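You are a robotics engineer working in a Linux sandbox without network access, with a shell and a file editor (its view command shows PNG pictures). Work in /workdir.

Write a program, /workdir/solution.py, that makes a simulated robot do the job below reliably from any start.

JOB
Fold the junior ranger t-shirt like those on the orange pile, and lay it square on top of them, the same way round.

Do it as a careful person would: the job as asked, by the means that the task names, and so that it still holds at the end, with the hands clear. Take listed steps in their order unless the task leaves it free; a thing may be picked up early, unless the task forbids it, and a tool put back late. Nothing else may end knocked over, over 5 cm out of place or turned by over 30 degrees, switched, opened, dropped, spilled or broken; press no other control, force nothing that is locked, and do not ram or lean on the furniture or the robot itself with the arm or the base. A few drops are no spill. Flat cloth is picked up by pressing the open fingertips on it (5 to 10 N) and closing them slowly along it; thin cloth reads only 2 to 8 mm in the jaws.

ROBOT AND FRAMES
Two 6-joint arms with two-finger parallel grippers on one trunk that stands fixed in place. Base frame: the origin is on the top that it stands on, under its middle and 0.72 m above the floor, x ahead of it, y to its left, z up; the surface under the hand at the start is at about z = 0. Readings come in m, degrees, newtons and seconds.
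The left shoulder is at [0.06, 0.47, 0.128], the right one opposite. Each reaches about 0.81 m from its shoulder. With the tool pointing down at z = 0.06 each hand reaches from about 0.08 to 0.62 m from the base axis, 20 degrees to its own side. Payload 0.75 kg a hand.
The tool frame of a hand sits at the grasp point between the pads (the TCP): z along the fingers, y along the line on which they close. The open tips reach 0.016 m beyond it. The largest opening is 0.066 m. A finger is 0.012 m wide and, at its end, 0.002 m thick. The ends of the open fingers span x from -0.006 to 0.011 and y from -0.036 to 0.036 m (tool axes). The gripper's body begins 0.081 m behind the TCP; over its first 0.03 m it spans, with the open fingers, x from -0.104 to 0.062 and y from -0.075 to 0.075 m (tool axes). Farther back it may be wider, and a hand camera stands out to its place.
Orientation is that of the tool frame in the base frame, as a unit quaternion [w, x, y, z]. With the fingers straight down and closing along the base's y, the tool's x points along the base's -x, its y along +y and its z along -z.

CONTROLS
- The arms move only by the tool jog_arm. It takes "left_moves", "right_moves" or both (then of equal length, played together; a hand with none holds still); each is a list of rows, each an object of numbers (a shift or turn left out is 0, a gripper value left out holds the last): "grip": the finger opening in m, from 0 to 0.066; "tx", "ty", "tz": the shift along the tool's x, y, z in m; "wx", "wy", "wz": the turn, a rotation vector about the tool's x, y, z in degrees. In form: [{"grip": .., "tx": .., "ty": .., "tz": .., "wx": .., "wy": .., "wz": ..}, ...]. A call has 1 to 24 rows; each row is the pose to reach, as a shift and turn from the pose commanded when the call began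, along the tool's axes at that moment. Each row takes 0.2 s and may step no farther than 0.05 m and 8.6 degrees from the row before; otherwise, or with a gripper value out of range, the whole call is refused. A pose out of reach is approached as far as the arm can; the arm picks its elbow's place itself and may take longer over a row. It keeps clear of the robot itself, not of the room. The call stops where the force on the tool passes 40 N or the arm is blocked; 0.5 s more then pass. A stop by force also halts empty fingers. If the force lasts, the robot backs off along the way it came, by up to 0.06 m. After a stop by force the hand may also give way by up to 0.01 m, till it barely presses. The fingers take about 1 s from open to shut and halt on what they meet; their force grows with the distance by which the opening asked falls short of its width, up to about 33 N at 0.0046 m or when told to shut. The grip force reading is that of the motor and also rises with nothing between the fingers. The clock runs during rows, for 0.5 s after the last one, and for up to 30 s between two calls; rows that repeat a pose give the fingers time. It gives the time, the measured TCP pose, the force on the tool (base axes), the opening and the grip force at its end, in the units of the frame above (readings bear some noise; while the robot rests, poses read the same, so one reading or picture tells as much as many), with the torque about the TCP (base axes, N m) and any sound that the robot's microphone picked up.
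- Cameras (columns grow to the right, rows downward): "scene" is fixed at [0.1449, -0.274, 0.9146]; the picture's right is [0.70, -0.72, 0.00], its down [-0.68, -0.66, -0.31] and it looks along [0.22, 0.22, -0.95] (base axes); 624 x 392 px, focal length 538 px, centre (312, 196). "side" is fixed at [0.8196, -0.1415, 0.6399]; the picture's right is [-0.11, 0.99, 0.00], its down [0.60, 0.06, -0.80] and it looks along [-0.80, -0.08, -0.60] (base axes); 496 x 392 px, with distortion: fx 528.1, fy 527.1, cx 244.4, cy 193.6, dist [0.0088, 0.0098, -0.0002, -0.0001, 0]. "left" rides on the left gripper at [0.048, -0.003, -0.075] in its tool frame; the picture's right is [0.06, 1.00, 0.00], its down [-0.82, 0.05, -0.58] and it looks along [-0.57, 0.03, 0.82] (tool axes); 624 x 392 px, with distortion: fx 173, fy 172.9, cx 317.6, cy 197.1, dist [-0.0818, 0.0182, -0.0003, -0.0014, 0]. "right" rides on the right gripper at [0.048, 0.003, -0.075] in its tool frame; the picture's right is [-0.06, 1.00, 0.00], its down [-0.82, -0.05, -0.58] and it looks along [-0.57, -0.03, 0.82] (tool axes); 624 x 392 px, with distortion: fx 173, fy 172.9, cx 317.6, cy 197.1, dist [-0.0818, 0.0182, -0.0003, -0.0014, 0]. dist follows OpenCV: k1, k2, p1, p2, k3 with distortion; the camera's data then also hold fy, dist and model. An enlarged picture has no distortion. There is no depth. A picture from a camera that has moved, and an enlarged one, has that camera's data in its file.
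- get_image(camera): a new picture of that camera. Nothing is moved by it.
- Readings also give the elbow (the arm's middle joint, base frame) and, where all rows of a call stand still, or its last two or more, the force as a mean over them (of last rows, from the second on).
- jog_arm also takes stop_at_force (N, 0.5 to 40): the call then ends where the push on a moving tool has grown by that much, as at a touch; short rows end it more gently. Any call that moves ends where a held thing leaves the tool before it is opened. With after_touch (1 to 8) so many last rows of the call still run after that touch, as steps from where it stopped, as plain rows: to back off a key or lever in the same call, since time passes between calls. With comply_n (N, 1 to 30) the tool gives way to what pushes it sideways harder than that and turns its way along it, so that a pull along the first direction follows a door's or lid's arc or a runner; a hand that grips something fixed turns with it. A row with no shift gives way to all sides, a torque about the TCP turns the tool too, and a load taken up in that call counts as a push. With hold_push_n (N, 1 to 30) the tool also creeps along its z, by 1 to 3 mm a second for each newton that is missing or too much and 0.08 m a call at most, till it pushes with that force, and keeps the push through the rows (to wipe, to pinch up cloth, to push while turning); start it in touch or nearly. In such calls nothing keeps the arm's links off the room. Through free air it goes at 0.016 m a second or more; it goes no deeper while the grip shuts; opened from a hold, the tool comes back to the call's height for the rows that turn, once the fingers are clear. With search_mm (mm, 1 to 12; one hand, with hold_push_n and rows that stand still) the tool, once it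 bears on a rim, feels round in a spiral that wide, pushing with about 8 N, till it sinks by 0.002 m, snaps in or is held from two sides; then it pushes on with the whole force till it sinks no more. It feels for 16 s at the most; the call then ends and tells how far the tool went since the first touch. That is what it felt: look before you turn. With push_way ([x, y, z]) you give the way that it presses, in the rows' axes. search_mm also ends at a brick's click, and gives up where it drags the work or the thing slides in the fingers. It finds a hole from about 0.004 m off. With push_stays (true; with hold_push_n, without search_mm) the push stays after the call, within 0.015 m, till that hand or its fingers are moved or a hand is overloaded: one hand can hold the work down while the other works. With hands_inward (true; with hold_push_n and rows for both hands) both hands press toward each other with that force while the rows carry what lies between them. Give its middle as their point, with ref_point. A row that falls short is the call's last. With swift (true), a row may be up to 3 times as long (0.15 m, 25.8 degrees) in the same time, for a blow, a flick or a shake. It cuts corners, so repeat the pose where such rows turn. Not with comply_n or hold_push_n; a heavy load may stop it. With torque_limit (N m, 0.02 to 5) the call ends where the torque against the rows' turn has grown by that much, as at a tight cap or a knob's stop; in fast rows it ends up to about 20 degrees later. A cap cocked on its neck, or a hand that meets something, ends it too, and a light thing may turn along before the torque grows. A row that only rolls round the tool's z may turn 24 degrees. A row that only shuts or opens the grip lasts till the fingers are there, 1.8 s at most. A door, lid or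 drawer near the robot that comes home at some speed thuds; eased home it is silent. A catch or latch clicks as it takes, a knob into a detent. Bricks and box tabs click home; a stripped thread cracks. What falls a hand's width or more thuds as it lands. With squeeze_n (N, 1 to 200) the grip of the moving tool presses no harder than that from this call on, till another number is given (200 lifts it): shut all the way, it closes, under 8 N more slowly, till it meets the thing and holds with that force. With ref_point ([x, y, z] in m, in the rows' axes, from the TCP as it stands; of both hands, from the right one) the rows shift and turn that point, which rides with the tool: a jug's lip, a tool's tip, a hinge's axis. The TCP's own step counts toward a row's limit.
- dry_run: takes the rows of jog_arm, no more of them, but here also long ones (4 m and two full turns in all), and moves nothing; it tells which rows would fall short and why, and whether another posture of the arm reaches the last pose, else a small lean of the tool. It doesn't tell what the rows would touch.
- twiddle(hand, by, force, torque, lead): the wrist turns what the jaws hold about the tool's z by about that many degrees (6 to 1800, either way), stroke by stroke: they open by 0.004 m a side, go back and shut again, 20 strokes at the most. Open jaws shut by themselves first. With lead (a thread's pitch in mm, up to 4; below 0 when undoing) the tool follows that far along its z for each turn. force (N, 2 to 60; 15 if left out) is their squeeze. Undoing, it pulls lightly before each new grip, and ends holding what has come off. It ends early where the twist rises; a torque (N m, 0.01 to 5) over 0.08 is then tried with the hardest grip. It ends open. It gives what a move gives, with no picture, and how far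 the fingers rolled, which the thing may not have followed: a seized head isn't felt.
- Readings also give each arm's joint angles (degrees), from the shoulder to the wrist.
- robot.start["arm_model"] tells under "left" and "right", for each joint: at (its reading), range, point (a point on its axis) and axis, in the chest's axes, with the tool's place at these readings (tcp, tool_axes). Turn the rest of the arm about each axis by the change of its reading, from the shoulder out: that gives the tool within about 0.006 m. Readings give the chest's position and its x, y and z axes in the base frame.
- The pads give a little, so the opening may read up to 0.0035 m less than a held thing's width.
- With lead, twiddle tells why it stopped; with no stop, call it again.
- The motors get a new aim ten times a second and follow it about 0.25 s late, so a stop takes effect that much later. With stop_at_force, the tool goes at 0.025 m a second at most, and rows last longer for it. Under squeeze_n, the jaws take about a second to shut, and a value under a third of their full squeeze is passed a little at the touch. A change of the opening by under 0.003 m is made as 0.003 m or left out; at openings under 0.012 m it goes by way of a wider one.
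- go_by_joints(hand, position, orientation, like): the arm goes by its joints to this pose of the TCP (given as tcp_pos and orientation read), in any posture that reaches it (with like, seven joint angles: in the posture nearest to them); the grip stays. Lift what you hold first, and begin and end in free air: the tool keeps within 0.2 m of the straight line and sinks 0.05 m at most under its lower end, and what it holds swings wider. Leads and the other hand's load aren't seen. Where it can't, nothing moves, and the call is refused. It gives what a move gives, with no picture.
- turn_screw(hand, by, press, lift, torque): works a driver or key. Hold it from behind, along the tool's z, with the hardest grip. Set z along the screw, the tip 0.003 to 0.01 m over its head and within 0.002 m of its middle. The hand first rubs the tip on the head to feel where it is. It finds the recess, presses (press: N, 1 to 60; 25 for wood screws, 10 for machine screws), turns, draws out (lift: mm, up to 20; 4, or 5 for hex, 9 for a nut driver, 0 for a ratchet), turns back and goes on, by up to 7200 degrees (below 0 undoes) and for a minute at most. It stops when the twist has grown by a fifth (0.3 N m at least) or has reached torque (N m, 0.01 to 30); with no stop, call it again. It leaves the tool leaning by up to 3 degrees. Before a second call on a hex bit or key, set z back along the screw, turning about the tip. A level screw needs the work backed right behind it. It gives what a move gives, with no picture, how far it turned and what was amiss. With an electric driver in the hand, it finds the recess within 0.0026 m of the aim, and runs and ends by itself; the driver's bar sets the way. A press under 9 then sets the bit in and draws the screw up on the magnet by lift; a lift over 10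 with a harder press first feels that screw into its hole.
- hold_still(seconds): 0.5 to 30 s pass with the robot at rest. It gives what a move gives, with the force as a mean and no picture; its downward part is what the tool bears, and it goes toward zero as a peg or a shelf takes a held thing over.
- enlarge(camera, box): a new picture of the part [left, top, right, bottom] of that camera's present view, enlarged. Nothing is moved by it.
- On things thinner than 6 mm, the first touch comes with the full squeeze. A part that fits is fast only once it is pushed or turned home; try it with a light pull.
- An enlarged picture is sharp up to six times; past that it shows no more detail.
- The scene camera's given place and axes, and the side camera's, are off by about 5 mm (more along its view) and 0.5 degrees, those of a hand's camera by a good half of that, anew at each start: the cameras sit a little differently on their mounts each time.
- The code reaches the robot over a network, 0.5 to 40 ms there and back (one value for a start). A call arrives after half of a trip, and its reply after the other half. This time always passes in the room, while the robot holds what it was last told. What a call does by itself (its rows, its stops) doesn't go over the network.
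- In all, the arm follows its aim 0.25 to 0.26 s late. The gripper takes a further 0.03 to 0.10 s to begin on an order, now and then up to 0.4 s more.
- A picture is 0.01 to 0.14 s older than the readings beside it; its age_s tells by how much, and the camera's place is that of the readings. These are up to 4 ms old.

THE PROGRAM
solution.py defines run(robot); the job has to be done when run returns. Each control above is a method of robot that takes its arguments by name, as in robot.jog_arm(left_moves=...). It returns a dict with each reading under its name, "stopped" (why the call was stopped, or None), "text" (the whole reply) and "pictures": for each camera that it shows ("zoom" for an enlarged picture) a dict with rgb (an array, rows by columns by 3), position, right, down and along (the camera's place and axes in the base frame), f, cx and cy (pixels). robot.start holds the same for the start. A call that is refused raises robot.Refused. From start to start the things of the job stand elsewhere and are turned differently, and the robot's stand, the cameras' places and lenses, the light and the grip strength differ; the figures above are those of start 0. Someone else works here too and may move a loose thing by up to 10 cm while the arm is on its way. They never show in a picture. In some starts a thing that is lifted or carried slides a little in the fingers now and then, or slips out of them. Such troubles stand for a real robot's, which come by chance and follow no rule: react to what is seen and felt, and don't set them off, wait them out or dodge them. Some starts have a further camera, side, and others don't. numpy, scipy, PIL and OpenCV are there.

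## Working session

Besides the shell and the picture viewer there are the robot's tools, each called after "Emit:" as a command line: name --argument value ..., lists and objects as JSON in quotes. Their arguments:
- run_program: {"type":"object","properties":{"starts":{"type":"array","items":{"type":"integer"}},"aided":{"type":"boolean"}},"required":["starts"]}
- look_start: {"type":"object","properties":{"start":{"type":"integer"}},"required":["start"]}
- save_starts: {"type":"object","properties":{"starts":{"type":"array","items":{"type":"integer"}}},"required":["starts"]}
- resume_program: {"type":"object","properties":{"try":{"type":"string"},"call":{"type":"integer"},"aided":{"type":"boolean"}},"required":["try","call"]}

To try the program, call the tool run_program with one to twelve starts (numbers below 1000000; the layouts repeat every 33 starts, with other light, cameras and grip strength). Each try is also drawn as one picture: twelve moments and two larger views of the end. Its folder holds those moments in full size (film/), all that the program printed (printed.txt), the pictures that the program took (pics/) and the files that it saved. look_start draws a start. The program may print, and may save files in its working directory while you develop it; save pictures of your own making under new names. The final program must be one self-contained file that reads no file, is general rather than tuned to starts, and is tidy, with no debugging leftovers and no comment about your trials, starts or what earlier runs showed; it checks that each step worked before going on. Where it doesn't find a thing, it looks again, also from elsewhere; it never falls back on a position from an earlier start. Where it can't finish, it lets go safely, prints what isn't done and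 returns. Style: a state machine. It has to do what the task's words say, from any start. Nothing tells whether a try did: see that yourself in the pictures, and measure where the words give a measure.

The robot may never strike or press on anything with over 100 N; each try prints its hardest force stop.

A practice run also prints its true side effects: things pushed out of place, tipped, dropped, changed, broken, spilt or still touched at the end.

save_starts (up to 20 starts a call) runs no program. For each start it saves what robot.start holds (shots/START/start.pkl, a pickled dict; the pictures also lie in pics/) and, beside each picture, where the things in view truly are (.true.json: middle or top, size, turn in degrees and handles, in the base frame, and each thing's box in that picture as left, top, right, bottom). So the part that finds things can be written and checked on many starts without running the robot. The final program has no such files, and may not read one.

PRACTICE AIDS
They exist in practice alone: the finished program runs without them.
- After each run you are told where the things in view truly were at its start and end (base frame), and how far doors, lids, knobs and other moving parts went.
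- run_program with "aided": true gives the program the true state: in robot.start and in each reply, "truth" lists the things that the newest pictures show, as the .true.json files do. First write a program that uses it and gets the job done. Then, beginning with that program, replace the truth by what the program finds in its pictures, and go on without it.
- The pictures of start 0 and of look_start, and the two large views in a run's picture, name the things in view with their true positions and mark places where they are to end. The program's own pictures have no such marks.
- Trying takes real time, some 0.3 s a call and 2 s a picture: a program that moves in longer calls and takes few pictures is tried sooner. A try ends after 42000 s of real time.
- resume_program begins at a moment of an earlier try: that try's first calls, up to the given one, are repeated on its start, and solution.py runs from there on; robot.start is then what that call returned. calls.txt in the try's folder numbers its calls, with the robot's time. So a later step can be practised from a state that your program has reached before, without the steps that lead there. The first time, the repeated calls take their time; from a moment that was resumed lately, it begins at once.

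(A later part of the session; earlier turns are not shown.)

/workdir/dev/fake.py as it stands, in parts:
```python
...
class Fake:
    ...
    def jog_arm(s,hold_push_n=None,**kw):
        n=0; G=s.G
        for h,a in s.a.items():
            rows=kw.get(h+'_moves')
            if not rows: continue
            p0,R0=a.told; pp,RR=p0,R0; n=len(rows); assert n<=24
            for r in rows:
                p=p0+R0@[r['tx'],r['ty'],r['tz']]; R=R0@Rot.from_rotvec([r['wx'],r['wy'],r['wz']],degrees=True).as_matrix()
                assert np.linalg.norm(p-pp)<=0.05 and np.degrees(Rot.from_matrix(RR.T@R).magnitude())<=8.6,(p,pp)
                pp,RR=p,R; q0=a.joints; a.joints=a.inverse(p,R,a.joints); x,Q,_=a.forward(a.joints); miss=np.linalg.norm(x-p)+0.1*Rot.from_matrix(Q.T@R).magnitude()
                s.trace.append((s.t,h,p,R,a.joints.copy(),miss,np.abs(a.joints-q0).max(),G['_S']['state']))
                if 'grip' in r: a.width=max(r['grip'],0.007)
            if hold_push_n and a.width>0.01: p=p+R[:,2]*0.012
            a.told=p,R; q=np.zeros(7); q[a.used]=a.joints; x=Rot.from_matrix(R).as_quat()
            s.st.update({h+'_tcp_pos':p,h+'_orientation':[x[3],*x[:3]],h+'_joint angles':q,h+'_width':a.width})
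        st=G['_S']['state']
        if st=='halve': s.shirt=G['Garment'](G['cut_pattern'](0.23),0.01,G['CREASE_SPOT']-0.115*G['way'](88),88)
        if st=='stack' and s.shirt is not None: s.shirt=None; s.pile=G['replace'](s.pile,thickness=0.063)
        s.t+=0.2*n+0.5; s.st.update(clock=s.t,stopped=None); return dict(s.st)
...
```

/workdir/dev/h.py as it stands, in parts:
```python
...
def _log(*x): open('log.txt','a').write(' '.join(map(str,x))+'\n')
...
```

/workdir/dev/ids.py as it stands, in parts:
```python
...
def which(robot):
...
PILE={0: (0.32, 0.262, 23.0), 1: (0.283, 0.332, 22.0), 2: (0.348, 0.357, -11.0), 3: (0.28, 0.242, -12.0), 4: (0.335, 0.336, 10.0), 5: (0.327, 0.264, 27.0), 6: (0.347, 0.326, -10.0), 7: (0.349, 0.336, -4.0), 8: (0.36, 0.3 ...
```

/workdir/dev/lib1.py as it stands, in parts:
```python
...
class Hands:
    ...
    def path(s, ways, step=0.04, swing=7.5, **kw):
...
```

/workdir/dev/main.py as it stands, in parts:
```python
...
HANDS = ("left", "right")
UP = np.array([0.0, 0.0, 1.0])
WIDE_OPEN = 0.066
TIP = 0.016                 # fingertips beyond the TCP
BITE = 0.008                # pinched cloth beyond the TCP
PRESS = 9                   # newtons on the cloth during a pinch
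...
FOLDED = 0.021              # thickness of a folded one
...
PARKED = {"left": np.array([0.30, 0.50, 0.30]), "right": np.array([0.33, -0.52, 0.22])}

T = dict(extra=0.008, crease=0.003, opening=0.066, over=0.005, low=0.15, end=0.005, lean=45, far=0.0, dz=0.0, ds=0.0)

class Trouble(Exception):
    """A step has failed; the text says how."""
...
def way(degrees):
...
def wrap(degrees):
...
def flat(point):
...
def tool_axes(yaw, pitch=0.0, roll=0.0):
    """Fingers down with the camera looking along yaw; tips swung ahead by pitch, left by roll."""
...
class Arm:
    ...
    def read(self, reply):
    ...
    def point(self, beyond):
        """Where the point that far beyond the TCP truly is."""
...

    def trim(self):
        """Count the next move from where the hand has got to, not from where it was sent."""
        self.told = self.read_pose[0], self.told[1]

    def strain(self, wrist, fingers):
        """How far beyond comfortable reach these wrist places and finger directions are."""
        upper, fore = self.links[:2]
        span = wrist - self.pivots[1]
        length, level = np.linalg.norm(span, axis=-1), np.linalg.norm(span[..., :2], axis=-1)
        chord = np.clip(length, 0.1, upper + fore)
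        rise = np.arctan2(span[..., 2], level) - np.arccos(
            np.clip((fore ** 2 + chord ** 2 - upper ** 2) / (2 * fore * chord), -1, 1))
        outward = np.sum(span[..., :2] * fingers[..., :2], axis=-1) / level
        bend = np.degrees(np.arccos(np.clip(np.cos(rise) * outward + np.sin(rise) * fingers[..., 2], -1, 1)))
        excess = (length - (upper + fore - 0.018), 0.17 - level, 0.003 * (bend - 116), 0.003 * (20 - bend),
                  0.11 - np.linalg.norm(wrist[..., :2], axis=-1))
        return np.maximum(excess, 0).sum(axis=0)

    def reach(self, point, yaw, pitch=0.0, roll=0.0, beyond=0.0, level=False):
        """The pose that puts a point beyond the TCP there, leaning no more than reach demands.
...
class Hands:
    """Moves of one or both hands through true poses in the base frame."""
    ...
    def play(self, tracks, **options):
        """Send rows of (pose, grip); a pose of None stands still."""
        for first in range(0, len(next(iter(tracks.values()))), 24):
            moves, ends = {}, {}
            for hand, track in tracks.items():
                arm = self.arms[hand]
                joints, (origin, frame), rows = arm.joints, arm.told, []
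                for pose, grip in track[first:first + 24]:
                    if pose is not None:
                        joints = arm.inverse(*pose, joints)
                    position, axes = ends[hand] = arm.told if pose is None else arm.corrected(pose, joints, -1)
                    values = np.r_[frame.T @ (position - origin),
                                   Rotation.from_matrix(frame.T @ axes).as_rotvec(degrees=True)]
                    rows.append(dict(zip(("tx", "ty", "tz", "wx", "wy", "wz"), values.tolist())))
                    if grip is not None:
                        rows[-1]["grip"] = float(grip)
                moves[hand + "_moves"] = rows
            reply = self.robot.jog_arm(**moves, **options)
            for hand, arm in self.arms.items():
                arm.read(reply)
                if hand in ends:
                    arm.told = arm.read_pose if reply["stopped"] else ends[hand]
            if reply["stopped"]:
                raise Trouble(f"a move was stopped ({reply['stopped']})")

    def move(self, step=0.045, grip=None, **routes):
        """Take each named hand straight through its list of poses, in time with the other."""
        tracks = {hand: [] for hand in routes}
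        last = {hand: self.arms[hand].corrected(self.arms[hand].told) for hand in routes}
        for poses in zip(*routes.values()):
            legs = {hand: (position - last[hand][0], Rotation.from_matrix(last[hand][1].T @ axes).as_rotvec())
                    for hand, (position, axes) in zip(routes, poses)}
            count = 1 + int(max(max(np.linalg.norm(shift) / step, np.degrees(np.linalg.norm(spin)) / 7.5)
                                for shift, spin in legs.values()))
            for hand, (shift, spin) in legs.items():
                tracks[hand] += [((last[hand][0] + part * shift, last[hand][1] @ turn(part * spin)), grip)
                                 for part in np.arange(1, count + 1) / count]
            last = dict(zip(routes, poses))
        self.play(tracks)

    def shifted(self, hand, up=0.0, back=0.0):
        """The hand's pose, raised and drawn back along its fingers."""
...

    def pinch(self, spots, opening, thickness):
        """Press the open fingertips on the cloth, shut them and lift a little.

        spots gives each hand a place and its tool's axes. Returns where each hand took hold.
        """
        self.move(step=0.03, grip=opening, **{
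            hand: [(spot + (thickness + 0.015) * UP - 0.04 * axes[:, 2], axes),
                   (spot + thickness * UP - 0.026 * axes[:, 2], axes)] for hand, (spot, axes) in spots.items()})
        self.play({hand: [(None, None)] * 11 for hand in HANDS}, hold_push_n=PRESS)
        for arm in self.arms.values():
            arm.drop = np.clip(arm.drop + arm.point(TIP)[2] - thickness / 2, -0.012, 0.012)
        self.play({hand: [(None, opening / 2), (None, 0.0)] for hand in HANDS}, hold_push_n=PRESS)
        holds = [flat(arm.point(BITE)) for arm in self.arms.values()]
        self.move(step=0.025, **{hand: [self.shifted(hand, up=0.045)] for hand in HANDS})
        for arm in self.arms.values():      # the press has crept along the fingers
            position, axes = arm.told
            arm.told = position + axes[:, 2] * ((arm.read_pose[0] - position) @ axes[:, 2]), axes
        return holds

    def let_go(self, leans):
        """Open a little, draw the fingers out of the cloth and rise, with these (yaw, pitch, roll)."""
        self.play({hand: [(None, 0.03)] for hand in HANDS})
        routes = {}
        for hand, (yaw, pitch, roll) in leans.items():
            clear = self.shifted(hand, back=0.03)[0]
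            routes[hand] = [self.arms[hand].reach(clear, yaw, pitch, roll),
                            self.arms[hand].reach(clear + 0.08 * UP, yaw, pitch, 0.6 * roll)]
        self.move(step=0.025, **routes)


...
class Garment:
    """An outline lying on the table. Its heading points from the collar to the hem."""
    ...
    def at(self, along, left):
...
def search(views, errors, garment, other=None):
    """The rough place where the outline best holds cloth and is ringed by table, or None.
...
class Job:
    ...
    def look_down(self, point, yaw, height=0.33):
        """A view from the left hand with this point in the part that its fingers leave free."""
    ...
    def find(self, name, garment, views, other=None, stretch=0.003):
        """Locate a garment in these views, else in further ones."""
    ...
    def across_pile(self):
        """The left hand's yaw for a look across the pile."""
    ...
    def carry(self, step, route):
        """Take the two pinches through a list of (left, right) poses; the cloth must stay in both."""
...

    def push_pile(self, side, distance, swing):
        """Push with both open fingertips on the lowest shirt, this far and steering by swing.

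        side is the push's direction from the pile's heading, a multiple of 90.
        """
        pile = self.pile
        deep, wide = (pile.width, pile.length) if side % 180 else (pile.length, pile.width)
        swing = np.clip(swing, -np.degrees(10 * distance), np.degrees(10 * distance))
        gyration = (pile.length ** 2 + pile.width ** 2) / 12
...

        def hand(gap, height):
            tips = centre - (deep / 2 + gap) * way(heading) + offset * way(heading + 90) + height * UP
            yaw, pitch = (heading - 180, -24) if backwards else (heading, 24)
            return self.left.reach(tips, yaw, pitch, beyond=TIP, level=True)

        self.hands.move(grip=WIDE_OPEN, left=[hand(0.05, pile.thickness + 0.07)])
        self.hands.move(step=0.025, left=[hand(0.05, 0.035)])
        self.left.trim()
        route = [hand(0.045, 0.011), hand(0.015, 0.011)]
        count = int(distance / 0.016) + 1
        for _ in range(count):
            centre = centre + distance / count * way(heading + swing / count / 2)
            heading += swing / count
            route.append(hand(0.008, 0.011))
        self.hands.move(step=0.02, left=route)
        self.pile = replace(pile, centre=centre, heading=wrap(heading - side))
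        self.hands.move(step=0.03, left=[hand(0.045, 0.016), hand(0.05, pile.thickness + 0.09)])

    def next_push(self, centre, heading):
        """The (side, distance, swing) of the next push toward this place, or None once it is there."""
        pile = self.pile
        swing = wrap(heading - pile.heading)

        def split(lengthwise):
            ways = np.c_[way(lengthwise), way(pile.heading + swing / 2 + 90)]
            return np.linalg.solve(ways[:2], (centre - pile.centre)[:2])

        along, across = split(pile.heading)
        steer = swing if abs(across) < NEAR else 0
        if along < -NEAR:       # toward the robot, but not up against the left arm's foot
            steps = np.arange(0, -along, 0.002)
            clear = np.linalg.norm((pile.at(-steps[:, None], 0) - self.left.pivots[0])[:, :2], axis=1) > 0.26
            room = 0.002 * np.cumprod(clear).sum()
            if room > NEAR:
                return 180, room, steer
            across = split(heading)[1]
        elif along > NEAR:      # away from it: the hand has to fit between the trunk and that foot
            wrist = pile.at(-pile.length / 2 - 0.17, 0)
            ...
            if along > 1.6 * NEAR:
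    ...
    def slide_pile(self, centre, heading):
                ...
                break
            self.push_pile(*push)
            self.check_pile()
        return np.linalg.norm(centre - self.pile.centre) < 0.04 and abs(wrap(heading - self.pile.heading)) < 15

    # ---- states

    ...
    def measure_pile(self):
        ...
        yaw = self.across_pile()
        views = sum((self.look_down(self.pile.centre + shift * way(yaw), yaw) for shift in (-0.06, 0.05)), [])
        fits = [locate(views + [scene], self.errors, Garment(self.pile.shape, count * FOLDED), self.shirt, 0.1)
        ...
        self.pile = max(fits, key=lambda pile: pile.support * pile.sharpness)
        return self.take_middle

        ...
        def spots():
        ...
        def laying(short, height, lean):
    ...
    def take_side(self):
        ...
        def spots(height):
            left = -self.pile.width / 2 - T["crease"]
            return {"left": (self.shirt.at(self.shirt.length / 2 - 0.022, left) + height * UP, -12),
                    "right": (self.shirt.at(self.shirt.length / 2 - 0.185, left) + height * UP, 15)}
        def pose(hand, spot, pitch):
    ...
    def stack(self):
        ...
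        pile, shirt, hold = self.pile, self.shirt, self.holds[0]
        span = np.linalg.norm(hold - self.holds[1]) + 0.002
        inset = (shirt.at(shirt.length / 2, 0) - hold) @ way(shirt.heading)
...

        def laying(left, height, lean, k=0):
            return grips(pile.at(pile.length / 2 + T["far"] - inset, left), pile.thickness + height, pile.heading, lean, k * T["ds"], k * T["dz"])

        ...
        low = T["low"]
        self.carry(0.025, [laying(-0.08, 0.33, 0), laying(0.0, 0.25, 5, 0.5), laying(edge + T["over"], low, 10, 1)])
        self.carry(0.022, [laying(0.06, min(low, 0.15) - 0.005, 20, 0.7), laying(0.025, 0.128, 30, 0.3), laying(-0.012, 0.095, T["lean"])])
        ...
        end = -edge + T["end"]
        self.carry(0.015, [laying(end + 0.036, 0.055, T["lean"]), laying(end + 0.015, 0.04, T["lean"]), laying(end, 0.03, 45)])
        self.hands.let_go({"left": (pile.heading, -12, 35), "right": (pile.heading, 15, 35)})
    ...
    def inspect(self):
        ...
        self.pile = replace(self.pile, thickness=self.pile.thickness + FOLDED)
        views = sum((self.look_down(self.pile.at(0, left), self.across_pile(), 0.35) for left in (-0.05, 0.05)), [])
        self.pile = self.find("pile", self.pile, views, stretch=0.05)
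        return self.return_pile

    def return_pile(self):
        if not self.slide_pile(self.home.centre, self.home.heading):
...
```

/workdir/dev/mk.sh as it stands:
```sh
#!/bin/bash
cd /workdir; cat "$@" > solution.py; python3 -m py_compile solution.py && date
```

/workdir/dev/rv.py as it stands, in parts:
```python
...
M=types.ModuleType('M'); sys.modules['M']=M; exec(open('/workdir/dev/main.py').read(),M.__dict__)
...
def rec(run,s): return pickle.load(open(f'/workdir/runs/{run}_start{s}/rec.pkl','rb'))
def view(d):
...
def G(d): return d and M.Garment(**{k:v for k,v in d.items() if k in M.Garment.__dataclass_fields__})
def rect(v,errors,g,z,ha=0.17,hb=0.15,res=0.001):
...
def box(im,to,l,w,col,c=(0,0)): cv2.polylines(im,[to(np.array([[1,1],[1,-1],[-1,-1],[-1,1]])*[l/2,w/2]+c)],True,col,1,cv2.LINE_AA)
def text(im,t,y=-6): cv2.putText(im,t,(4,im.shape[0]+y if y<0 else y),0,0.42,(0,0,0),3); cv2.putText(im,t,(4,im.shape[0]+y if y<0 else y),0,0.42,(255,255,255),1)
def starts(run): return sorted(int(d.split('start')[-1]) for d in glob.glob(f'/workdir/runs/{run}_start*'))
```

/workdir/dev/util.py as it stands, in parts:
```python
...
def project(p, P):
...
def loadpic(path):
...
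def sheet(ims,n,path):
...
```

View /tmp/a.png

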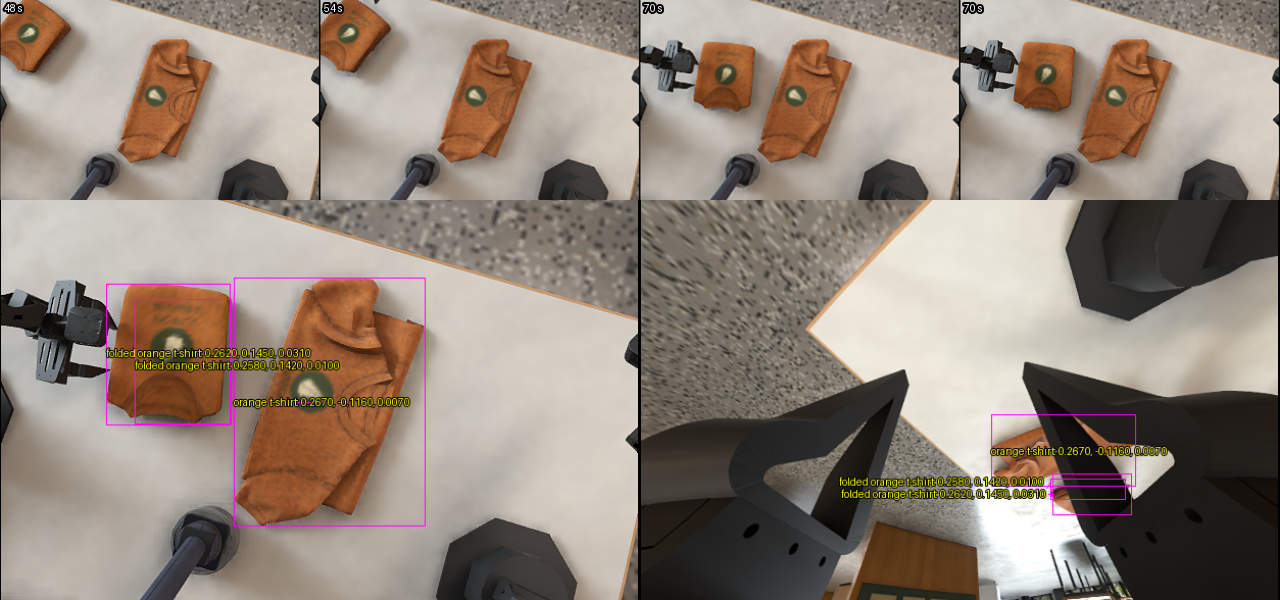

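```bash
cd /workdir; for s in 5 6 7 12 21 24 28 29 30 31; do echo "$s: $(grep -E '\] stack' runs/010_start$s/log.txt | sed -n '2,5p' | grep -oE 'e\[[^]]*\]' | tr -s ' ' | tr '\n' ' ') $(grep -E '\] stack' runs/010_start$s/log.txt | head -1| grep -oE 'w[0-9.]+ d-?[0-9]+' | tr '\n' ' ') $(grep -E '\] halve' runs/010_start$s/log.txt | head -1| grep -oE 'w[0-9.]+ d-?[0-9]+' | tr '\n' ' ')"; done
python3 - <<'E'
import re,glob
for s in (5,6,7,12,16,21,24,28,29,30,31):
    L=open(f'/workdir/runs/010_start{s}/log.txt').read().split('\n'); o=[]
    for i,l in enumerate(L):
        if 'PUSH' in l:
            side=l.split('[')[1].split()[0]
            try: o.append(f"{side}:"+'/'.join(re.search(r'e\[([^]]*)\]',L[i+k]).group(1).split()[2] for k in (2,3))+' F'+','.join(re.search(r'F\[([^]]*)\]',L[i+3]).group(1).split()))
            except Exception: pass
    print(s,'  '.join(o))
E
cat > dev/x1.py <<'E'

def run(robot):
    H=Hands(robot); L=H.left; f=open('log.txt','w')
    def rows(pose):
        o,F=L.told; v=np.r_[F.T@(pose[0]-o),Rotation.from_matrix(F.T@pose[1]).as_rotvec(degrees=True)]
        return dict(zip(("tx","ty","tz","wx","wy","wz"),v.tolist()))
    H.move(left=[L.reach(np.array([0.3,0.45,0.2]),-70)],right=[H.right.reach(PARKED['right'],60)])
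    seen=set()
    for yaw in (-65,-80):
      for pitch in (12,24):
        for y in (0.42,0.46):
            o=''
            for x in (0.28,0.26,0.25,0.24,0.23,0.22,0.21):
                R=tool_axes(yaw,pitch); p=np.array([x,y,0.012])-TIP*R[:,2]
                t=robot.dry_run(left_moves=[rows((p+0.1*UP,R)),rows((p,R))])
                k=t['text'][:25]
                if k not in seen: seen.add(k); f.write('TEXT '+str(list(t))+t['text'][:700]+'\n')
                o+=f' {x}:{list(seen).index(k) if 0 else len(t["text"])}'
            f.write(f'{yaw} {pitch} {y} {o}\n')
    px,py,pa=PILE[which(robot)]
    H.move(left=[L.reach(np.array([px,py,0.13]),pa-90)])
    for i in range(3):
        r=robot.jog_arm(left_moves=[{}]*16,hold_push_n=6); f.write(r['text'][:420]+'\n')
    r=robot.jog_arm(left_moves=[{'tz':-0.04},{'tz':-0.08}]); f.write(str(list(r))+r['text'][:300]+'\n')
E
dev/mk.sh dev/main.py dev/ids.py dev/x1.py
```

```text
5: e[ 0 9 17] e[-1 -3 7] e[ 0 5 12] e[ 0 -4 -4] e[ 1 7 18] e[ 1 -2 -9] e[ 0 -1 1] e[-1 1 5]  w6.7 d-2 w7.6 d0  w2.9 d-2 w3.6 d-2 
6: e[1 7 6] e[ 0 -3 6] e[1 4 2] e[ 4 -5 2] e[-1 6 7] e[ 1 -3 -4] e[ 3 -2 0] e[-2 2 3]  w7.1 d1 w6.3 d4  w4.1 d1 w3.8 d2 
7: e[-1 8 14] e[ 0 -6 10] e[-1 5 10] e[ 4 -6 2] e[-2 8 15] e[ 2 -3 -5] e[ 3 -1 2] e[0 0 4]  w6.4 d4 w6.1 d5  w3.5 d3 w3.8 d3 
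12: e[ 0 9 15] e[-1 -5 5] e[3 4 9] e[ 3 -4 4] e[ 0 7 15] e[ 3 -3 -6] e[0 1 0] e[0 0 3]  w6.9 d-6 w4.6 d1  w3.6 d-5 w3.3 d0 
21: e[0 5 9] e[ 1 -6 9] e[0 0 5] e[ 3 -7 0] e[-2 3 10] e[ 4 -4 -6] e[ 2 -1 0] e[-2 -1 3]  w6.5 d-4 w6.0 d0  w3.6 d-4 w4.5 d-1 
24: e[-1 5 14] e[ 3 -3 7] e[-1 2 9] e[ 6 -3 -3] e[-2 3 15] e[ 4 0 -6] e[ 0 -1 1] e[-1 -2 2]  w7.8 d-2 w5.3 d3  w3.1 d-2 w3.4 d1 
28: e[-1 8 14] e[ 1 -1 8] e[1 2 9] e[ 1 -6 1] e[ 0 5 14] e[ 0 2 -5] e[2 0 2] e[ 0 -3 2]  w7.4 d-0 w7.7 d2  w3.5 d-1 w3.5 d-0 
29: e[-1 6 13] e[ 0 -3 8] e[2 3 6] e[ 1 -4 2] e[ 1 4 13] e[ 0 -1 -7] e[0 0 1] e[-1 -1 4]  w7.2 d-5 w5.9 d-4  w3.2 d-4 w3.5 d-6 
30: e[-2 7 13] e[ 2 -3 6] e[0 2 9] e[ 6 -5 0] e[-2 4 13] e[ 4 -2 -6] e[ 0 -1 1] e[-1 0 2]  w6.7 d1 w6.3 d-5  w4.1 d0 w3.3 d-5 
31: e[-3 7 12] e[ 0 -3 7] e[-1 3 7] e[ 2 -6 -3] e[-2 7 11] e[ 2 -3 -7] e[1 0 2] e[2 0 3]  w7.4 d-2 w6.2 d-2  w3.9 d-2 w3.1 d-3 
5 180.:17/-8 F10,-3,-4  -90.:-1/-2 F-5,6,1  90.:1/-11 F5,-14,-4  0.:0/-3 F-4,6,2  90.:-1/-11 F14,-13,-3
6 180.:17/-11 F13,-4,-3  -90.:-4/0 F-4,6,1  180.:5/-10 F15,-9,0  90.:0/-9 F5,-13,-4  0.:1/-3 F-3,6,2  90.:1/-9 F5,-10,-3
7 180.:18/-10 F12,-4,-3  -90.:-3/0 F-5,6,4  180.:4/-9 F13,-9,0  90.:0/-8 F5,-14,-3  0.:2/-4 F-3,6,3  90.:-3/-7 F7,-10,-3
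12 180.:14/-9 F12,-1,-4  -90.:-1/2 F-6,6,2  180.:3/-11 F13,-9,-2  90.:7/-2 F3,-11,9  0.:-7/-2 F-2,6,2  180.:-1/6 F14,-12,11  90.:4/-6 F6,-9,3  -90.:-6/-4 F8,5,-4
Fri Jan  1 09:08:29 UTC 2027Traceback (most recent call last):
  File "<stdin>", line 6, in <module>
IndexError: list index out of range
```

Emit:
run_program --starts '[1]' --aided true

```text
start 1: the program ran to its end; ended at 18 s after 62 calls; force stops 0; side effects: none; picture: runs/011_start1/film.png
truly, at the start (base frame, m): orange t-shirt middle [0.264, -0.101, 0.002], its own corners (two of the hem, then the upper outer ends) [[0.525, -0.216, 0.002], [0.456, 0.11, 0.002], [0.099, 0.122, 0.003], [0.204, -0.372, 0.003]], the middle of its top edge [0.066, -0.143, 0.002], 100% lying open; folded orange t-shirt middle [0.283, 0.332, 0.031], turned 112.0 degrees; folded orange t-shirt middle [0.286, 0.329, 0.01], turned 110.0 degrees
truly, at the end (base frame, m): orange t-shirt middle [0.264, -0.101, 0.002], its own corners (two of the hem, then the upper outer ends) [[0.525, -0.216, 0.002], [0.456, 0.11, 0.002], [0.099, 0.122, 0.003], [0.204, -0.372, 0.003]], the middle of its top edge [0.066, -0.143, 0.002], 100% lying open; folded orange t-shirt middle [0.283, 0.332, 0.031], turned 113.0 degrees; folded orange t-shirt middle [0.285, 0.329, 0.01], turned 110.0 degrees
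```

```bash
cd /workdir; cat runs/011_start1/log.txt
```

```text
TEXT ['stopped', 'text', 'every row is in reach', 'truth', 'pictures']every row is in reach
TEXT ['stopped', 'text', 'left hand would fall short', 'truth', 'pictures']left hand would fall short: row 2 (row 2: the arm would meet the robot's body; short by 0.025 m and 0.0 degrees; no clear posture reaches the last pose from here; it does with the tool turned by [-6.0, 13.0, -3.0] degrees about the base axes)
-65 12 0.42  0.28:21 0.26:21 0.25:21 0.24:21 0.23:242 0.22:243 0.21:242
-65 12 0.46  0.28:21 0.26:21 0.25:21 0.24:21 0.23:242 0.22:243 0.21:162
-65 24 0.42  0.28:21 0.26:21 0.25:21 0.24:241 0.23:244 0.22:244 0.21:162
-65 24 0.46  0.28:21 0.26:21 0.25:21 0.24:242 0.23:244 0.22:242 0.21:162
-80 12 0.42  0.28:21 0.26:21 0.25:21 0.24:21 0.23:242 0.22:242 0.21:242
-80 12 0.46  0.28:21 0.26:21 0.25:21 0.24:21 0.23:242 0.22:242 0.21:242
-80 24 0.42  0.28:21 0.26:21 0.25:21 0.24:21 0.23:242 0.22:243 0.21:243
-80 24 0.46  0.28:21 0.26:21 0.25:21 0.24:242 0.23:242 0.22:243 0.21:162
clock: 10.0
left_tcp_pos: [0.2833, 0.3302, 0.095]
left_orientation: [0.01, 0.559, 0.829, -0.004]
left_force: [1.3, 0.7, 4.2]
left_mean force: [0.81, -0.03, 4.57]
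left_moment: [0.14, 0.27, 0.0]
left_width: 0.066
left_finger_force: 0.1
left_joint angles: [31.6, -12.4, 0.0, 130.0, 0.6, 61.3, -36.7]
left_elbow: [0.0549, 0.4732, 0.4341]
right_tcp_pos: [0.3301, -0.5188, 0.2219]
right_orientation: [0.003, -0.498, 0.867, 0.0
clock: 13.7
left_tcp_pos: [0.2842, 0.3302, 0.0604]
left_orientation: [0.01, 0.558, 0.829, -0.004]
left_force: [1.3, -0.4, 4.7]
left_mean force: [0.85, -0.22, 4.7]
left_moment: [0.15, 0.25, 0.0]
left_width: 0.066
left_finger_force: 0.1
left_joint angles: [31.6, -8.3, 0.0, 133.6, 0.6, 53.6, -36.7]
left_elbow: [0.0728, 0.4621, 0.4332]
right_tcp_pos: [0.3301, -0.519, 0.2217]
right_orientation: [0.002, -0.498, 0.867, 0.00
clock: 17.4
left_tcp_pos: [0.2843, 0.3301, 0.0525]
left_orientation: [0.011, 0.559, 0.829, -0.003]
left_force: [1.0, 0.9, 10.4]
left_mean force: [0.5, 0.44, 8.42]
left_moment: [0.17, 0.35, 0.0]
left_width: 0.066
left_finger_force: 0.0
left_joint angles: [31.6, -7.4, 0.0, 134.5, 0.6, 51.6, -36.8]
left_elbow: [0.078, 0.4589, 0.4329]
right_tcp_pos: [0.33, -0.5191, 0.2214]
right_orientation: [0.002, -0.498, 0.867, 0.001]
['stopped', 'text', 'clock', 'left_tcp_pos', 'left_orientation', 'left_force', 'left_moment', 'left_width', 'left_finger_force', 'left_joint angles', 'left_elbow', 'right_tcp_pos', 'right_orientation', 'right_force', 'right_moment', 'right_width', 'right_finger_force', 'right_joint angles', 'right_elbow', "left joints allow a turn about the tool's z of", 'chest position', 'chest axes', 'truth', 'pictures']clock: 18.4
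left_tcp_pos: [0.2795, 0.3321, 0.1223]
left_orientation: [0.0, 0.56, 0.828, -0.005]
left_force: [0.7, -0.4, -5.6]
left_moment: [-0.16, -0.12, 0.02]
left_width: 0.066
left_finger_force: 0.1
left_joint angles: [31.7, -14.8, 0.0, 126.6, 0.6, 68.3, -36.7]
left_elbow: [0.0441, 0.4799, 0.4331]
```

```bash
cd /workdir/dev; cat > t6.py <<'E'
from rv import *
run=sys.argv[1]; ims=[]
for s in starts(run):
    R=rec(run,s); a=[d for d in R['views'] if d['state']=='inspect']
    if not a: continue
    o=f'{s}'
    for d in (a[1],R['views'][-1]):
        T=d['truth'] or []; sh=[t for t in T if 'size' not in t]; P=sorted([t for t in T if 'size' in t],key=lambda t:-t['centre'][2])
        if sh and P:
            h=P[0]['yaw']-90; B=np.c_[M.way(h),M.way(h+90)]; f=lambda p:np.round((np.array(p)-P[0]['centre'])@B*1000).astype(int)
            o+=f' | c{f(sh[0]["centre"])} top{sh[0]["top_z"]} n{f(sh[0]["neck"])} '+' '.join(str(f(c)) for c in sh[0]['corners']) if d is a[1] else f' | c{f(sh[0]["centre"])} top{sh[0]["top_z"]} low{f(P[-1]["centre"])}'
    print(' '.join(o.split()))
    l=R['loc'][-1]; g=G(l['found']); im,to=rect(view(R['views'][-1]),l['errors'],g,0.058,0.15,0.14,0.0012); box(im,to,0.229,0.189,(0,255,255)); text(im,str(s),14); ims.append(im)
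print(sh[0].keys())
sheet(ims,5,'/tmp/a.png')
E
python3 t6.py 010
```

```text
5 | c[ 5 -13] top0.087 n[-108 -13] [83 78] [-92 85] [-103 -99] [ 94 -106] | c[ 7 -12] top0.087 low[-1 4]
6 | c[ -2 -11] top0.08 n[-114 -22] [86 85] [-109 86] [ -94 -110] [ 88 -109] | c[ -2 -12] top0.08 low[-4 2]
7 | c[ 3 -11] top0.096 n[-112 -9] [89 68] [-100 90] [-105 -106] [106 -97] | c[ 4 -12] top0.095 low[-3 2]
12 | c[ -1 -22] top0.075 n[-88 -47] [107 122] [-91 114] [-111 -100] [ 66 -141] | c[ 0 -54] top0.065 low[ 0 -1]
21 | c[ 2 -15] top0.09 n[-109 -14] [91 53] [-107 77] [ -97 -109] [ 100 -101] | c[ 2 -14] top0.089 low[-4 -7]
24 | c[ 11 -14] top0.087 n[-102 -19] [92 82] [-91 82] [ -97 -103] [ 102 -107] | c[ 11 -14] top0.087 low[ 0 -7]
28 | c[ -2 -18] top0.095 n[-114 -14] [84 61] [-130 40] [ -99 -110] [ 89 -104] | c[ -1 -18] top0.094 low[-2 1]
29 | c[ -5 -16] top0.095 n[-119 -24] [67 62] [-114 80] [-104 -110] [ 96 -109] | c[ -6 -15] top0.095 low[-5 -5]
30 | c[ 15 -13] top0.095 n[-96 -2] [118 54] [-94 70] [-95 -98] [ 92 -106] | c[ 17 -14] top0.094 low[ 1 -3]
31 | c[ -7 -13] top0.085 n[-109 -24] [47 84] [-123 70] [ -96 -107] [ 97 -99] | c[ -6 -14] top0.084 low[-2 3]
dict_keys(['name', 'centre', 'corners', 'top_z', 'own_corners', 'lies_open', 'neck'])
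```

View /tmp/a.png

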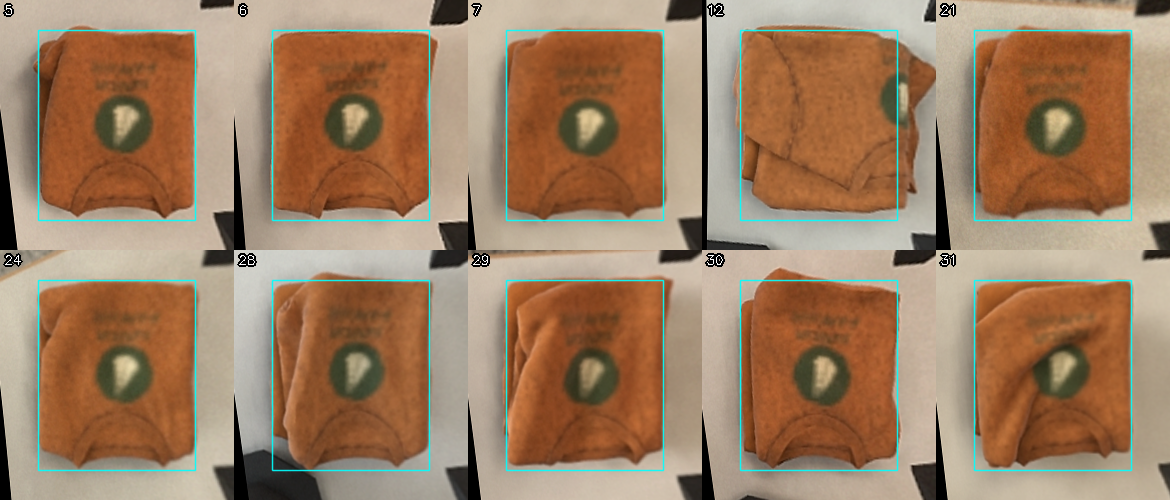

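```bash
cd /workdir/dev; cat > t7.py <<'E'
from rv import *
from util import loadpic, project
run=sys.argv[1]; idx=[int(i) for i in sys.argv[2].split(',')]; ims=[]; n=int(sys.argv[3])
for s in list(map(int,sys.argv[4:])) or starts(run):
    fs=sorted(glob.glob(f'/workdir/runs/{run}_start{s}/pics/*_side.png'))
    for i in idx:
        try: p=loadpic(fs[i])
        except IndexError: continue
        c=project(p,[0.265,0.115,0.075]); d=np.linalg.norm(p['position']-[0.265,0.115,0.07]); k=d/p['f']*1000
        A=np.array([[k,0,150-k*c[0]],[0,k,110-k*c[1]]]); im=cv2.warpAffine(p['rgb'],A,(300,230),flags=cv2.INTER_CUBIC)
        im=np.clip(im*(230/np.percentile(im,97)),0,255).astype(np.uint8); text(im,f'{s}:{i}',14); ims.append(im)
sheet(ims,n,'/tmp/a.png')
E
python3 t7.py 010 -6,-5,-4,-1 4 6 7 21 24 5; python3 - <<'E'
import sys; sys.path.insert(0,'/workdir/dev')
from rv import *
for s in (5,6,7,21,24):
    R=rec('010',s); d=[d for d in R['views'] if d['state']=='take_side'][0]; print(s,[t['top_z'] for t in d['truth'] if 'top_z' in t])
E
```

```text
5 [0.024]
6 [0.031]
7 [0.03]
21 [0.032]
24 [0.025]
```

View /tmp/a.png

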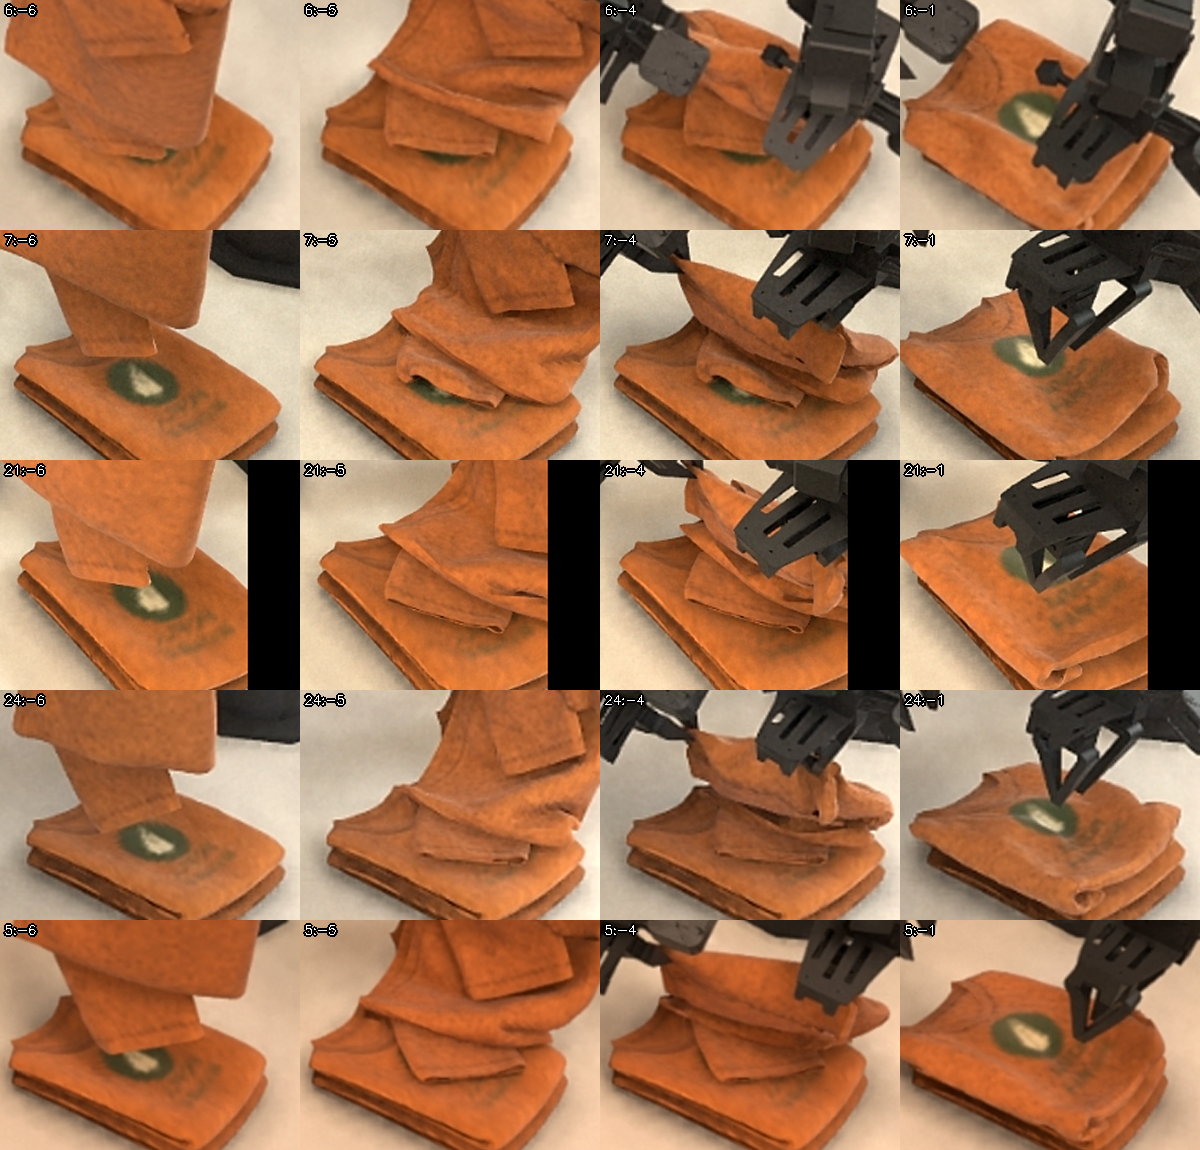

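```bash
cd /workdir; python3 - <<'E'
s=open('dev/main.py').read()
def rep(a,b,n=1):
    global s
    assert s.count(a)>=1,a
    s=s.replace(a,b)
def between(a,b,new):
    global s
    i=s.index(a); j=s.index(b,i); s=s[:i]+new+s[j:]
rep('''T = dict(extra=0.008, crease=0.003, opening=0.066, over=0.005, low=0.15, end=0.005, lean=45, far=0.0, dz=0.0, ds=0.0)''',
    '''T = dict(extra=0.009, crease=0.003, opening=0.056, over=0.03, low=0.16, end=0.016, lean=45, far=0.004, dz=0.0, ds=0.0, de=0.003, pat=0.012, arc=0.0, tension=0.002, inset=0.022)''')
between('    def trim(self):','    def strain(','''    def trim(self, directions=np.eye(3)):
        """Along these directions, count the next move from where the hand has got to."""
        position, axes = self.told
        directions = np.atleast_2d(directions)
        self.told = position + directions.T @ directions @ (self.read_pose[0] - position), axes

''')
between('            reply = self.robot.jog_arm(','    def move(','''            reply = self.robot.jog_arm(**moves, **options)
            for arm in self.arms.values():
                arm.read(reply)
            short = any(np.linalg.norm(self.arms[hand].read_pose[0] - end[0]) > 0.065 for hand, end in ends.items())
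            for hand, end in ends.items():
                self.arms[hand].told = self.arms[hand].read_pose if reply["stopped"] or short else end
            if reply["stopped"] or short:
                raise Trouble(reply["stopped"] or "a hand fell short of its goal")

''')
between('    def pinch(self','    def let_go(','''    def press(self, hands, force, rows):
        """Creep along the fingers till their tips rest on something."""
        arms = [self.arms[hand] for hand in hands]
        for _ in range(10):
            before = [arm.read_pose[0][2] for arm in arms]
            self.play({hand: [(None, None)] * rows for hand in hands}, hold_push_n=force)
            for arm in arms:
                arm.trim(arm.told[1][:, 2])
            if all(height - arm.read_pose[0][2] < 0.0006 * rows for height, arm in zip(before, arms)):
                return
        raise Trouble("the fingertips touched nothing")

    def rise(self, hands, height):
        """Lift the hands off what they have pressed on."""
        self.move(step=0.025, **{hand: [self.shifted(hand, up=height)] for hand in hands})
        for hand in hands:
            self.arms[hand].trim(self.arms[hand].told[1][:, 2])

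    def pinch(self, spots, opening, thickness):
        """Press the open fingertips on the cloth, shut them and lift a little.

        spots gives each hand a place and its tool's axes. Returns where each hand took hold.
        """
        self.move(step=0.03, grip=opening, **{
            hand: [(spot + (thickness + 0.015) * UP - 0.04 * axes[:, 2], axes),
                   (spot + thickness * UP - 0.024 * axes[:, 2], axes)] for hand, (spot, axes) in spots.items()})
        self.play({hand: [(None, None)] * 7 for hand in HANDS}, hold_push_n=PRESS)
        self.press(HANDS, PRESS, 3)
        for arm in self.arms.values():
            arm.drop = np.clip(arm.drop + arm.point(TIP)[2] - thickness / 2, -0.012, 0.012)
        self.play({hand: [(None, opening / 2), (None, 0.0)] for hand in HANDS}, hold_push_n=PRESS)
        holds = [flat(arm.point(BITE)) for arm in self.arms.values()]
        self.rise(HANDS, 0.045)
        return holds

''')
between('        def hand(gap, height):','    def next_push(','''        def hand(gap, height):
            tips = centre - (deep / 2 + gap) * way(heading) + offset * way(heading + 90) + height * UP
            outward = way(heading + 90) * np.sign(way(heading + 90) @ (tips - self.left.pivots[0]))
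            tips = next((tips + shift * outward for shift in np.arange(0, 0.04, 0.004)
                         if self.from_foot(tips + shift * outward) > 0.205), tips + 0.04 * outward)
            yaw, pitch = (heading - 180, -22) if backwards else (heading, 22)
            return self.left.reach(tips, yaw, pitch, beyond=TIP, level=True)

        self.hands.move(grip=WIDE_OPEN, left=[hand(0.038, pile.thickness + 0.07)])
        self.hands.move(step=0.025, left=[hand(0.038, 0.022), hand(0.012, 0.016)])
        self.left.trim(UP)
        route, count = [], int(distance / 0.016) + 1
        for _ in range(count):
            centre = centre + distance / count * way(heading + swing / count / 2)
            heading += swing / count
            route.append(hand(0.009, 0.014))
        self.hands.move(step=0.02, left=route)
        self.pile = replace(pile, centre=centre, heading=wrap(heading - side))
        self.hands.move(step=0.03, left=[hand(0.038, 0.02), hand(0.04, pile.thickness + 0.09)])

''')
rep('''    def push_pile(self, side''','''    def from_foot(self, points):
        """Distance from the left arm's foot."""
        return np.linalg.norm((points - self.left.pivots[0])[..., :2], axis=-1)

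    def push_pile(self, side''')
between("            steps = np.arange(0, -along","            room = ",'''            steps = np.arange(0, -along, 0.002)[:, None]
            clear = (self.from_foot(pile.at(-steps, 0)) > 0.26) & (self.from_foot(pile.at(-steps, 0.12)) > 0.2)
''')
rep('''            self.push_pile(*push)
''','''            try:
                self.push_pile(*push)
            except Trouble:
                self.hands.move(step=0.025, left=[self.hands.shifted("left", back=0.13)])
''')
between('        views = sum((self.look_down(self.pile.centre + shift','        return self.take_middle','''        axes = tool_axes(yaw)
        self.hands.move(left=[(self.pile.centre + height * UP, axes) for height in (0.2, 0.13)])
        self.hands.press(["left"], 5, 14)
        count = round(self.left.point(TIP)[2] / FOLDED)
        self.hands.rise(["left"], 0.06)
        if count < 1:
            return self.measure_pile
        views = sum((self.look_down(self.pile.centre + shift * way(yaw), yaw) for shift in (-0.03, 0.03)), [])
        self.pile = self.find("pile", Garment(self.pile.shape, count * FOLDED), views + [scene], self.shirt, 0.1)
''')
rep('''self.shirt.at(self.shirt.length / 2 - 0.022, left)''','''self.shirt.at(self.shirt.length / 2 - T["inset"], left)''')
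rep('''span = np.linalg.norm(hold - self.holds[1]) + 0.002''','''span = np.linalg.norm(hold - self.holds[1]) + T["tension"]''')
rep('''def laying(left, height, lean, k=0):''','''def laying(left, height, lean, k=0, de=0):''')
rep('''k * T["ds"], k * T["dz"])''','''k * T["ds"] + de, k * T["dz"])''')
between('        self.carry(0.025, [laying(-0.08, 0.33','        self.left.trim()\n        self.right.trim()\n        end','''        self.carry(0.025, [laying(-0.08, 0.33, 0), laying(0.02, 0.245, 5, 0.5)])
        self.left.trim(UP)
        self.right.trim(UP)
        self.carry(0.025, [laying(edge + T["over"], low, 10, 1)])
        self.carry(0.022, [laying(0.065, 0.145 + T["arc"], 20, 0.7), laying(0.03, 0.125 + T["arc"], 30, 0.3), laying(-0.003, 0.093 + T["arc"] / 2, T["lean"])])
''')
rep('''laying(end + 0.015, 0.04, T["lean"]), laying(end, 0.03, 45)''','''laying(end + 0.015, 0.04, T["lean"], 0, T["de"]), laying(end, 0.03, 45, 0, T["de"])''')
rep('''        return self.return_pile

    def return_pile''','''        return self.return_pile if self.visits["tidy"] else self.tidy

    def tidy(self):
        top = self.pile.thickness - FOLDED
        axes = tool_axes(self.across_pile())
        for along, left in ((0.07, 0.06), (-0.04, 0.062), (0.075, -0.062)):
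            spot = self.pile.at(along, left)
            above, down = (self.left.reach(spot + (top + height) * UP, self.across_pile(), beyond=TIP) for height in (0.075, T["pat"]))
            self.hands.move(grip=0.04, left=[above])
            self.hands.move(step=0.02, left=[down, down, above])
        self.pile = replace(self.pile, thickness=top)
        return self.inspect

    def return_pile''')
rep("for left in (-0.05, 0.05))","for left in (-0.04, 0.04))")
open('dev/main.py','w').write(s)
s=open('dev/h.py').read()
rep('''        _log(o)
''','''        _log(o)
        odd=[l for l in r.get('text','').split('\\n') if 'short' in l or 'body' in l or 'sound' in l]
        if odd: _log('   ODD',odd)
''')
open('dev/h.py','w').write(s)
s=open('dev/fake.py').read()
rep("if hold_push_n and a.width>0.01: p=p+R[:,2]*0.012","if hold_push_n and a.width>0.01: p=p+R[:,2]*np.clip(p[2]-(0.058 if G['_S']['state']=='measure_pile' else 0.019),0,0.002*n)")
open('dev/fake.py','w').write(s)
E
cat > dev/v.py <<'E'
SNAP=('stack','tidy'); STOP=()
VAR={1:dict(low=0.16,over=0.03),10:dict(low=0.16,over=0.03,arc=-0.015),12:dict(low=0.16,over=0.03,pat=0.004),
     16:dict(low=0.15,over=0.04),17:dict(low=0.15,over=0.04,arc=-0.015),2:dict(low=0.15,over=0.04,pat=0.004,tension=0.008),
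     9:dict(low=0.17,over=0.03),14:dict(low=0.16,over=0.05),23:dict(low=0.145,over=0.06,pat=0.004),
     32:dict(low=0.155,over=0.03,dz=0.012,ds=0.01),18:dict(low=0.16,over=0.04,tension=0.008),26:dict(low=0.16,over=0.04,inset=0.035)}
E
dev/mk.sh dev/main.py dev/ids.py dev/v.py dev/h.py; python3 dev/fake.py 1 10 12 16 17 29 30 31 | grep -vE "miss 0.000 jump (2.|3.) low 0.[1234]"; grep -A3 PUSH /tmp/fake/1/log.txt | cut -c1-70 | head -12
```

```text
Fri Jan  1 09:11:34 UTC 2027
1 t 162 last finish pushes 5 jump 28
10 t 161 last finish pushes 5 jump 27
12 t 173 last finish pushes 6 jump 27
16 t 172 last finish pushes 6 jump 27
17 t 161 last finish pushes 5 jump 27
29 t 175 last finish pushes 6 jump 35
30 t 162 last finish pushes 5 jump 27
31 t 162 last finish pushes 5 jump 27
  PUSH [-90.      0.21   -9.949]
[  13 59] fetch_pil  | l [0.265 0.466 0.127] e[0 0 0] F[ 1 -2  1] w66.
[  13 61] fetch_pil  | l [0.26  0.436 0.031] e[0 0 0] F[ 1 -2  1] w66.
[  13 64] fetch_pil  | l [0.328 0.232 0.029] e[0 0 0] F[ 1 -2  1] w66.
--
  PUSH [180.      0.082  -0.036]
[  14 70] fetch_pil  | l [0.493 0.164 0.128] e[0 0 0] F[ 1 -2  1] w66.
[  14 72] fetch_pil  | l [0.47  0.159 0.031] e[0 0 0] F[ 1 -2  1] w66.
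[  14 74] fetch_pil  | l [0.387 0.142 0.029] e[0 0 0] F[ 1 -2  1] w66.
--
  PUSH [ 90.      0.089 -12.083]
[  22 134] return_pi  | l [ 0.274 -0.01   0.149] e[0 0 0] F[ 1 -2  1] 
```

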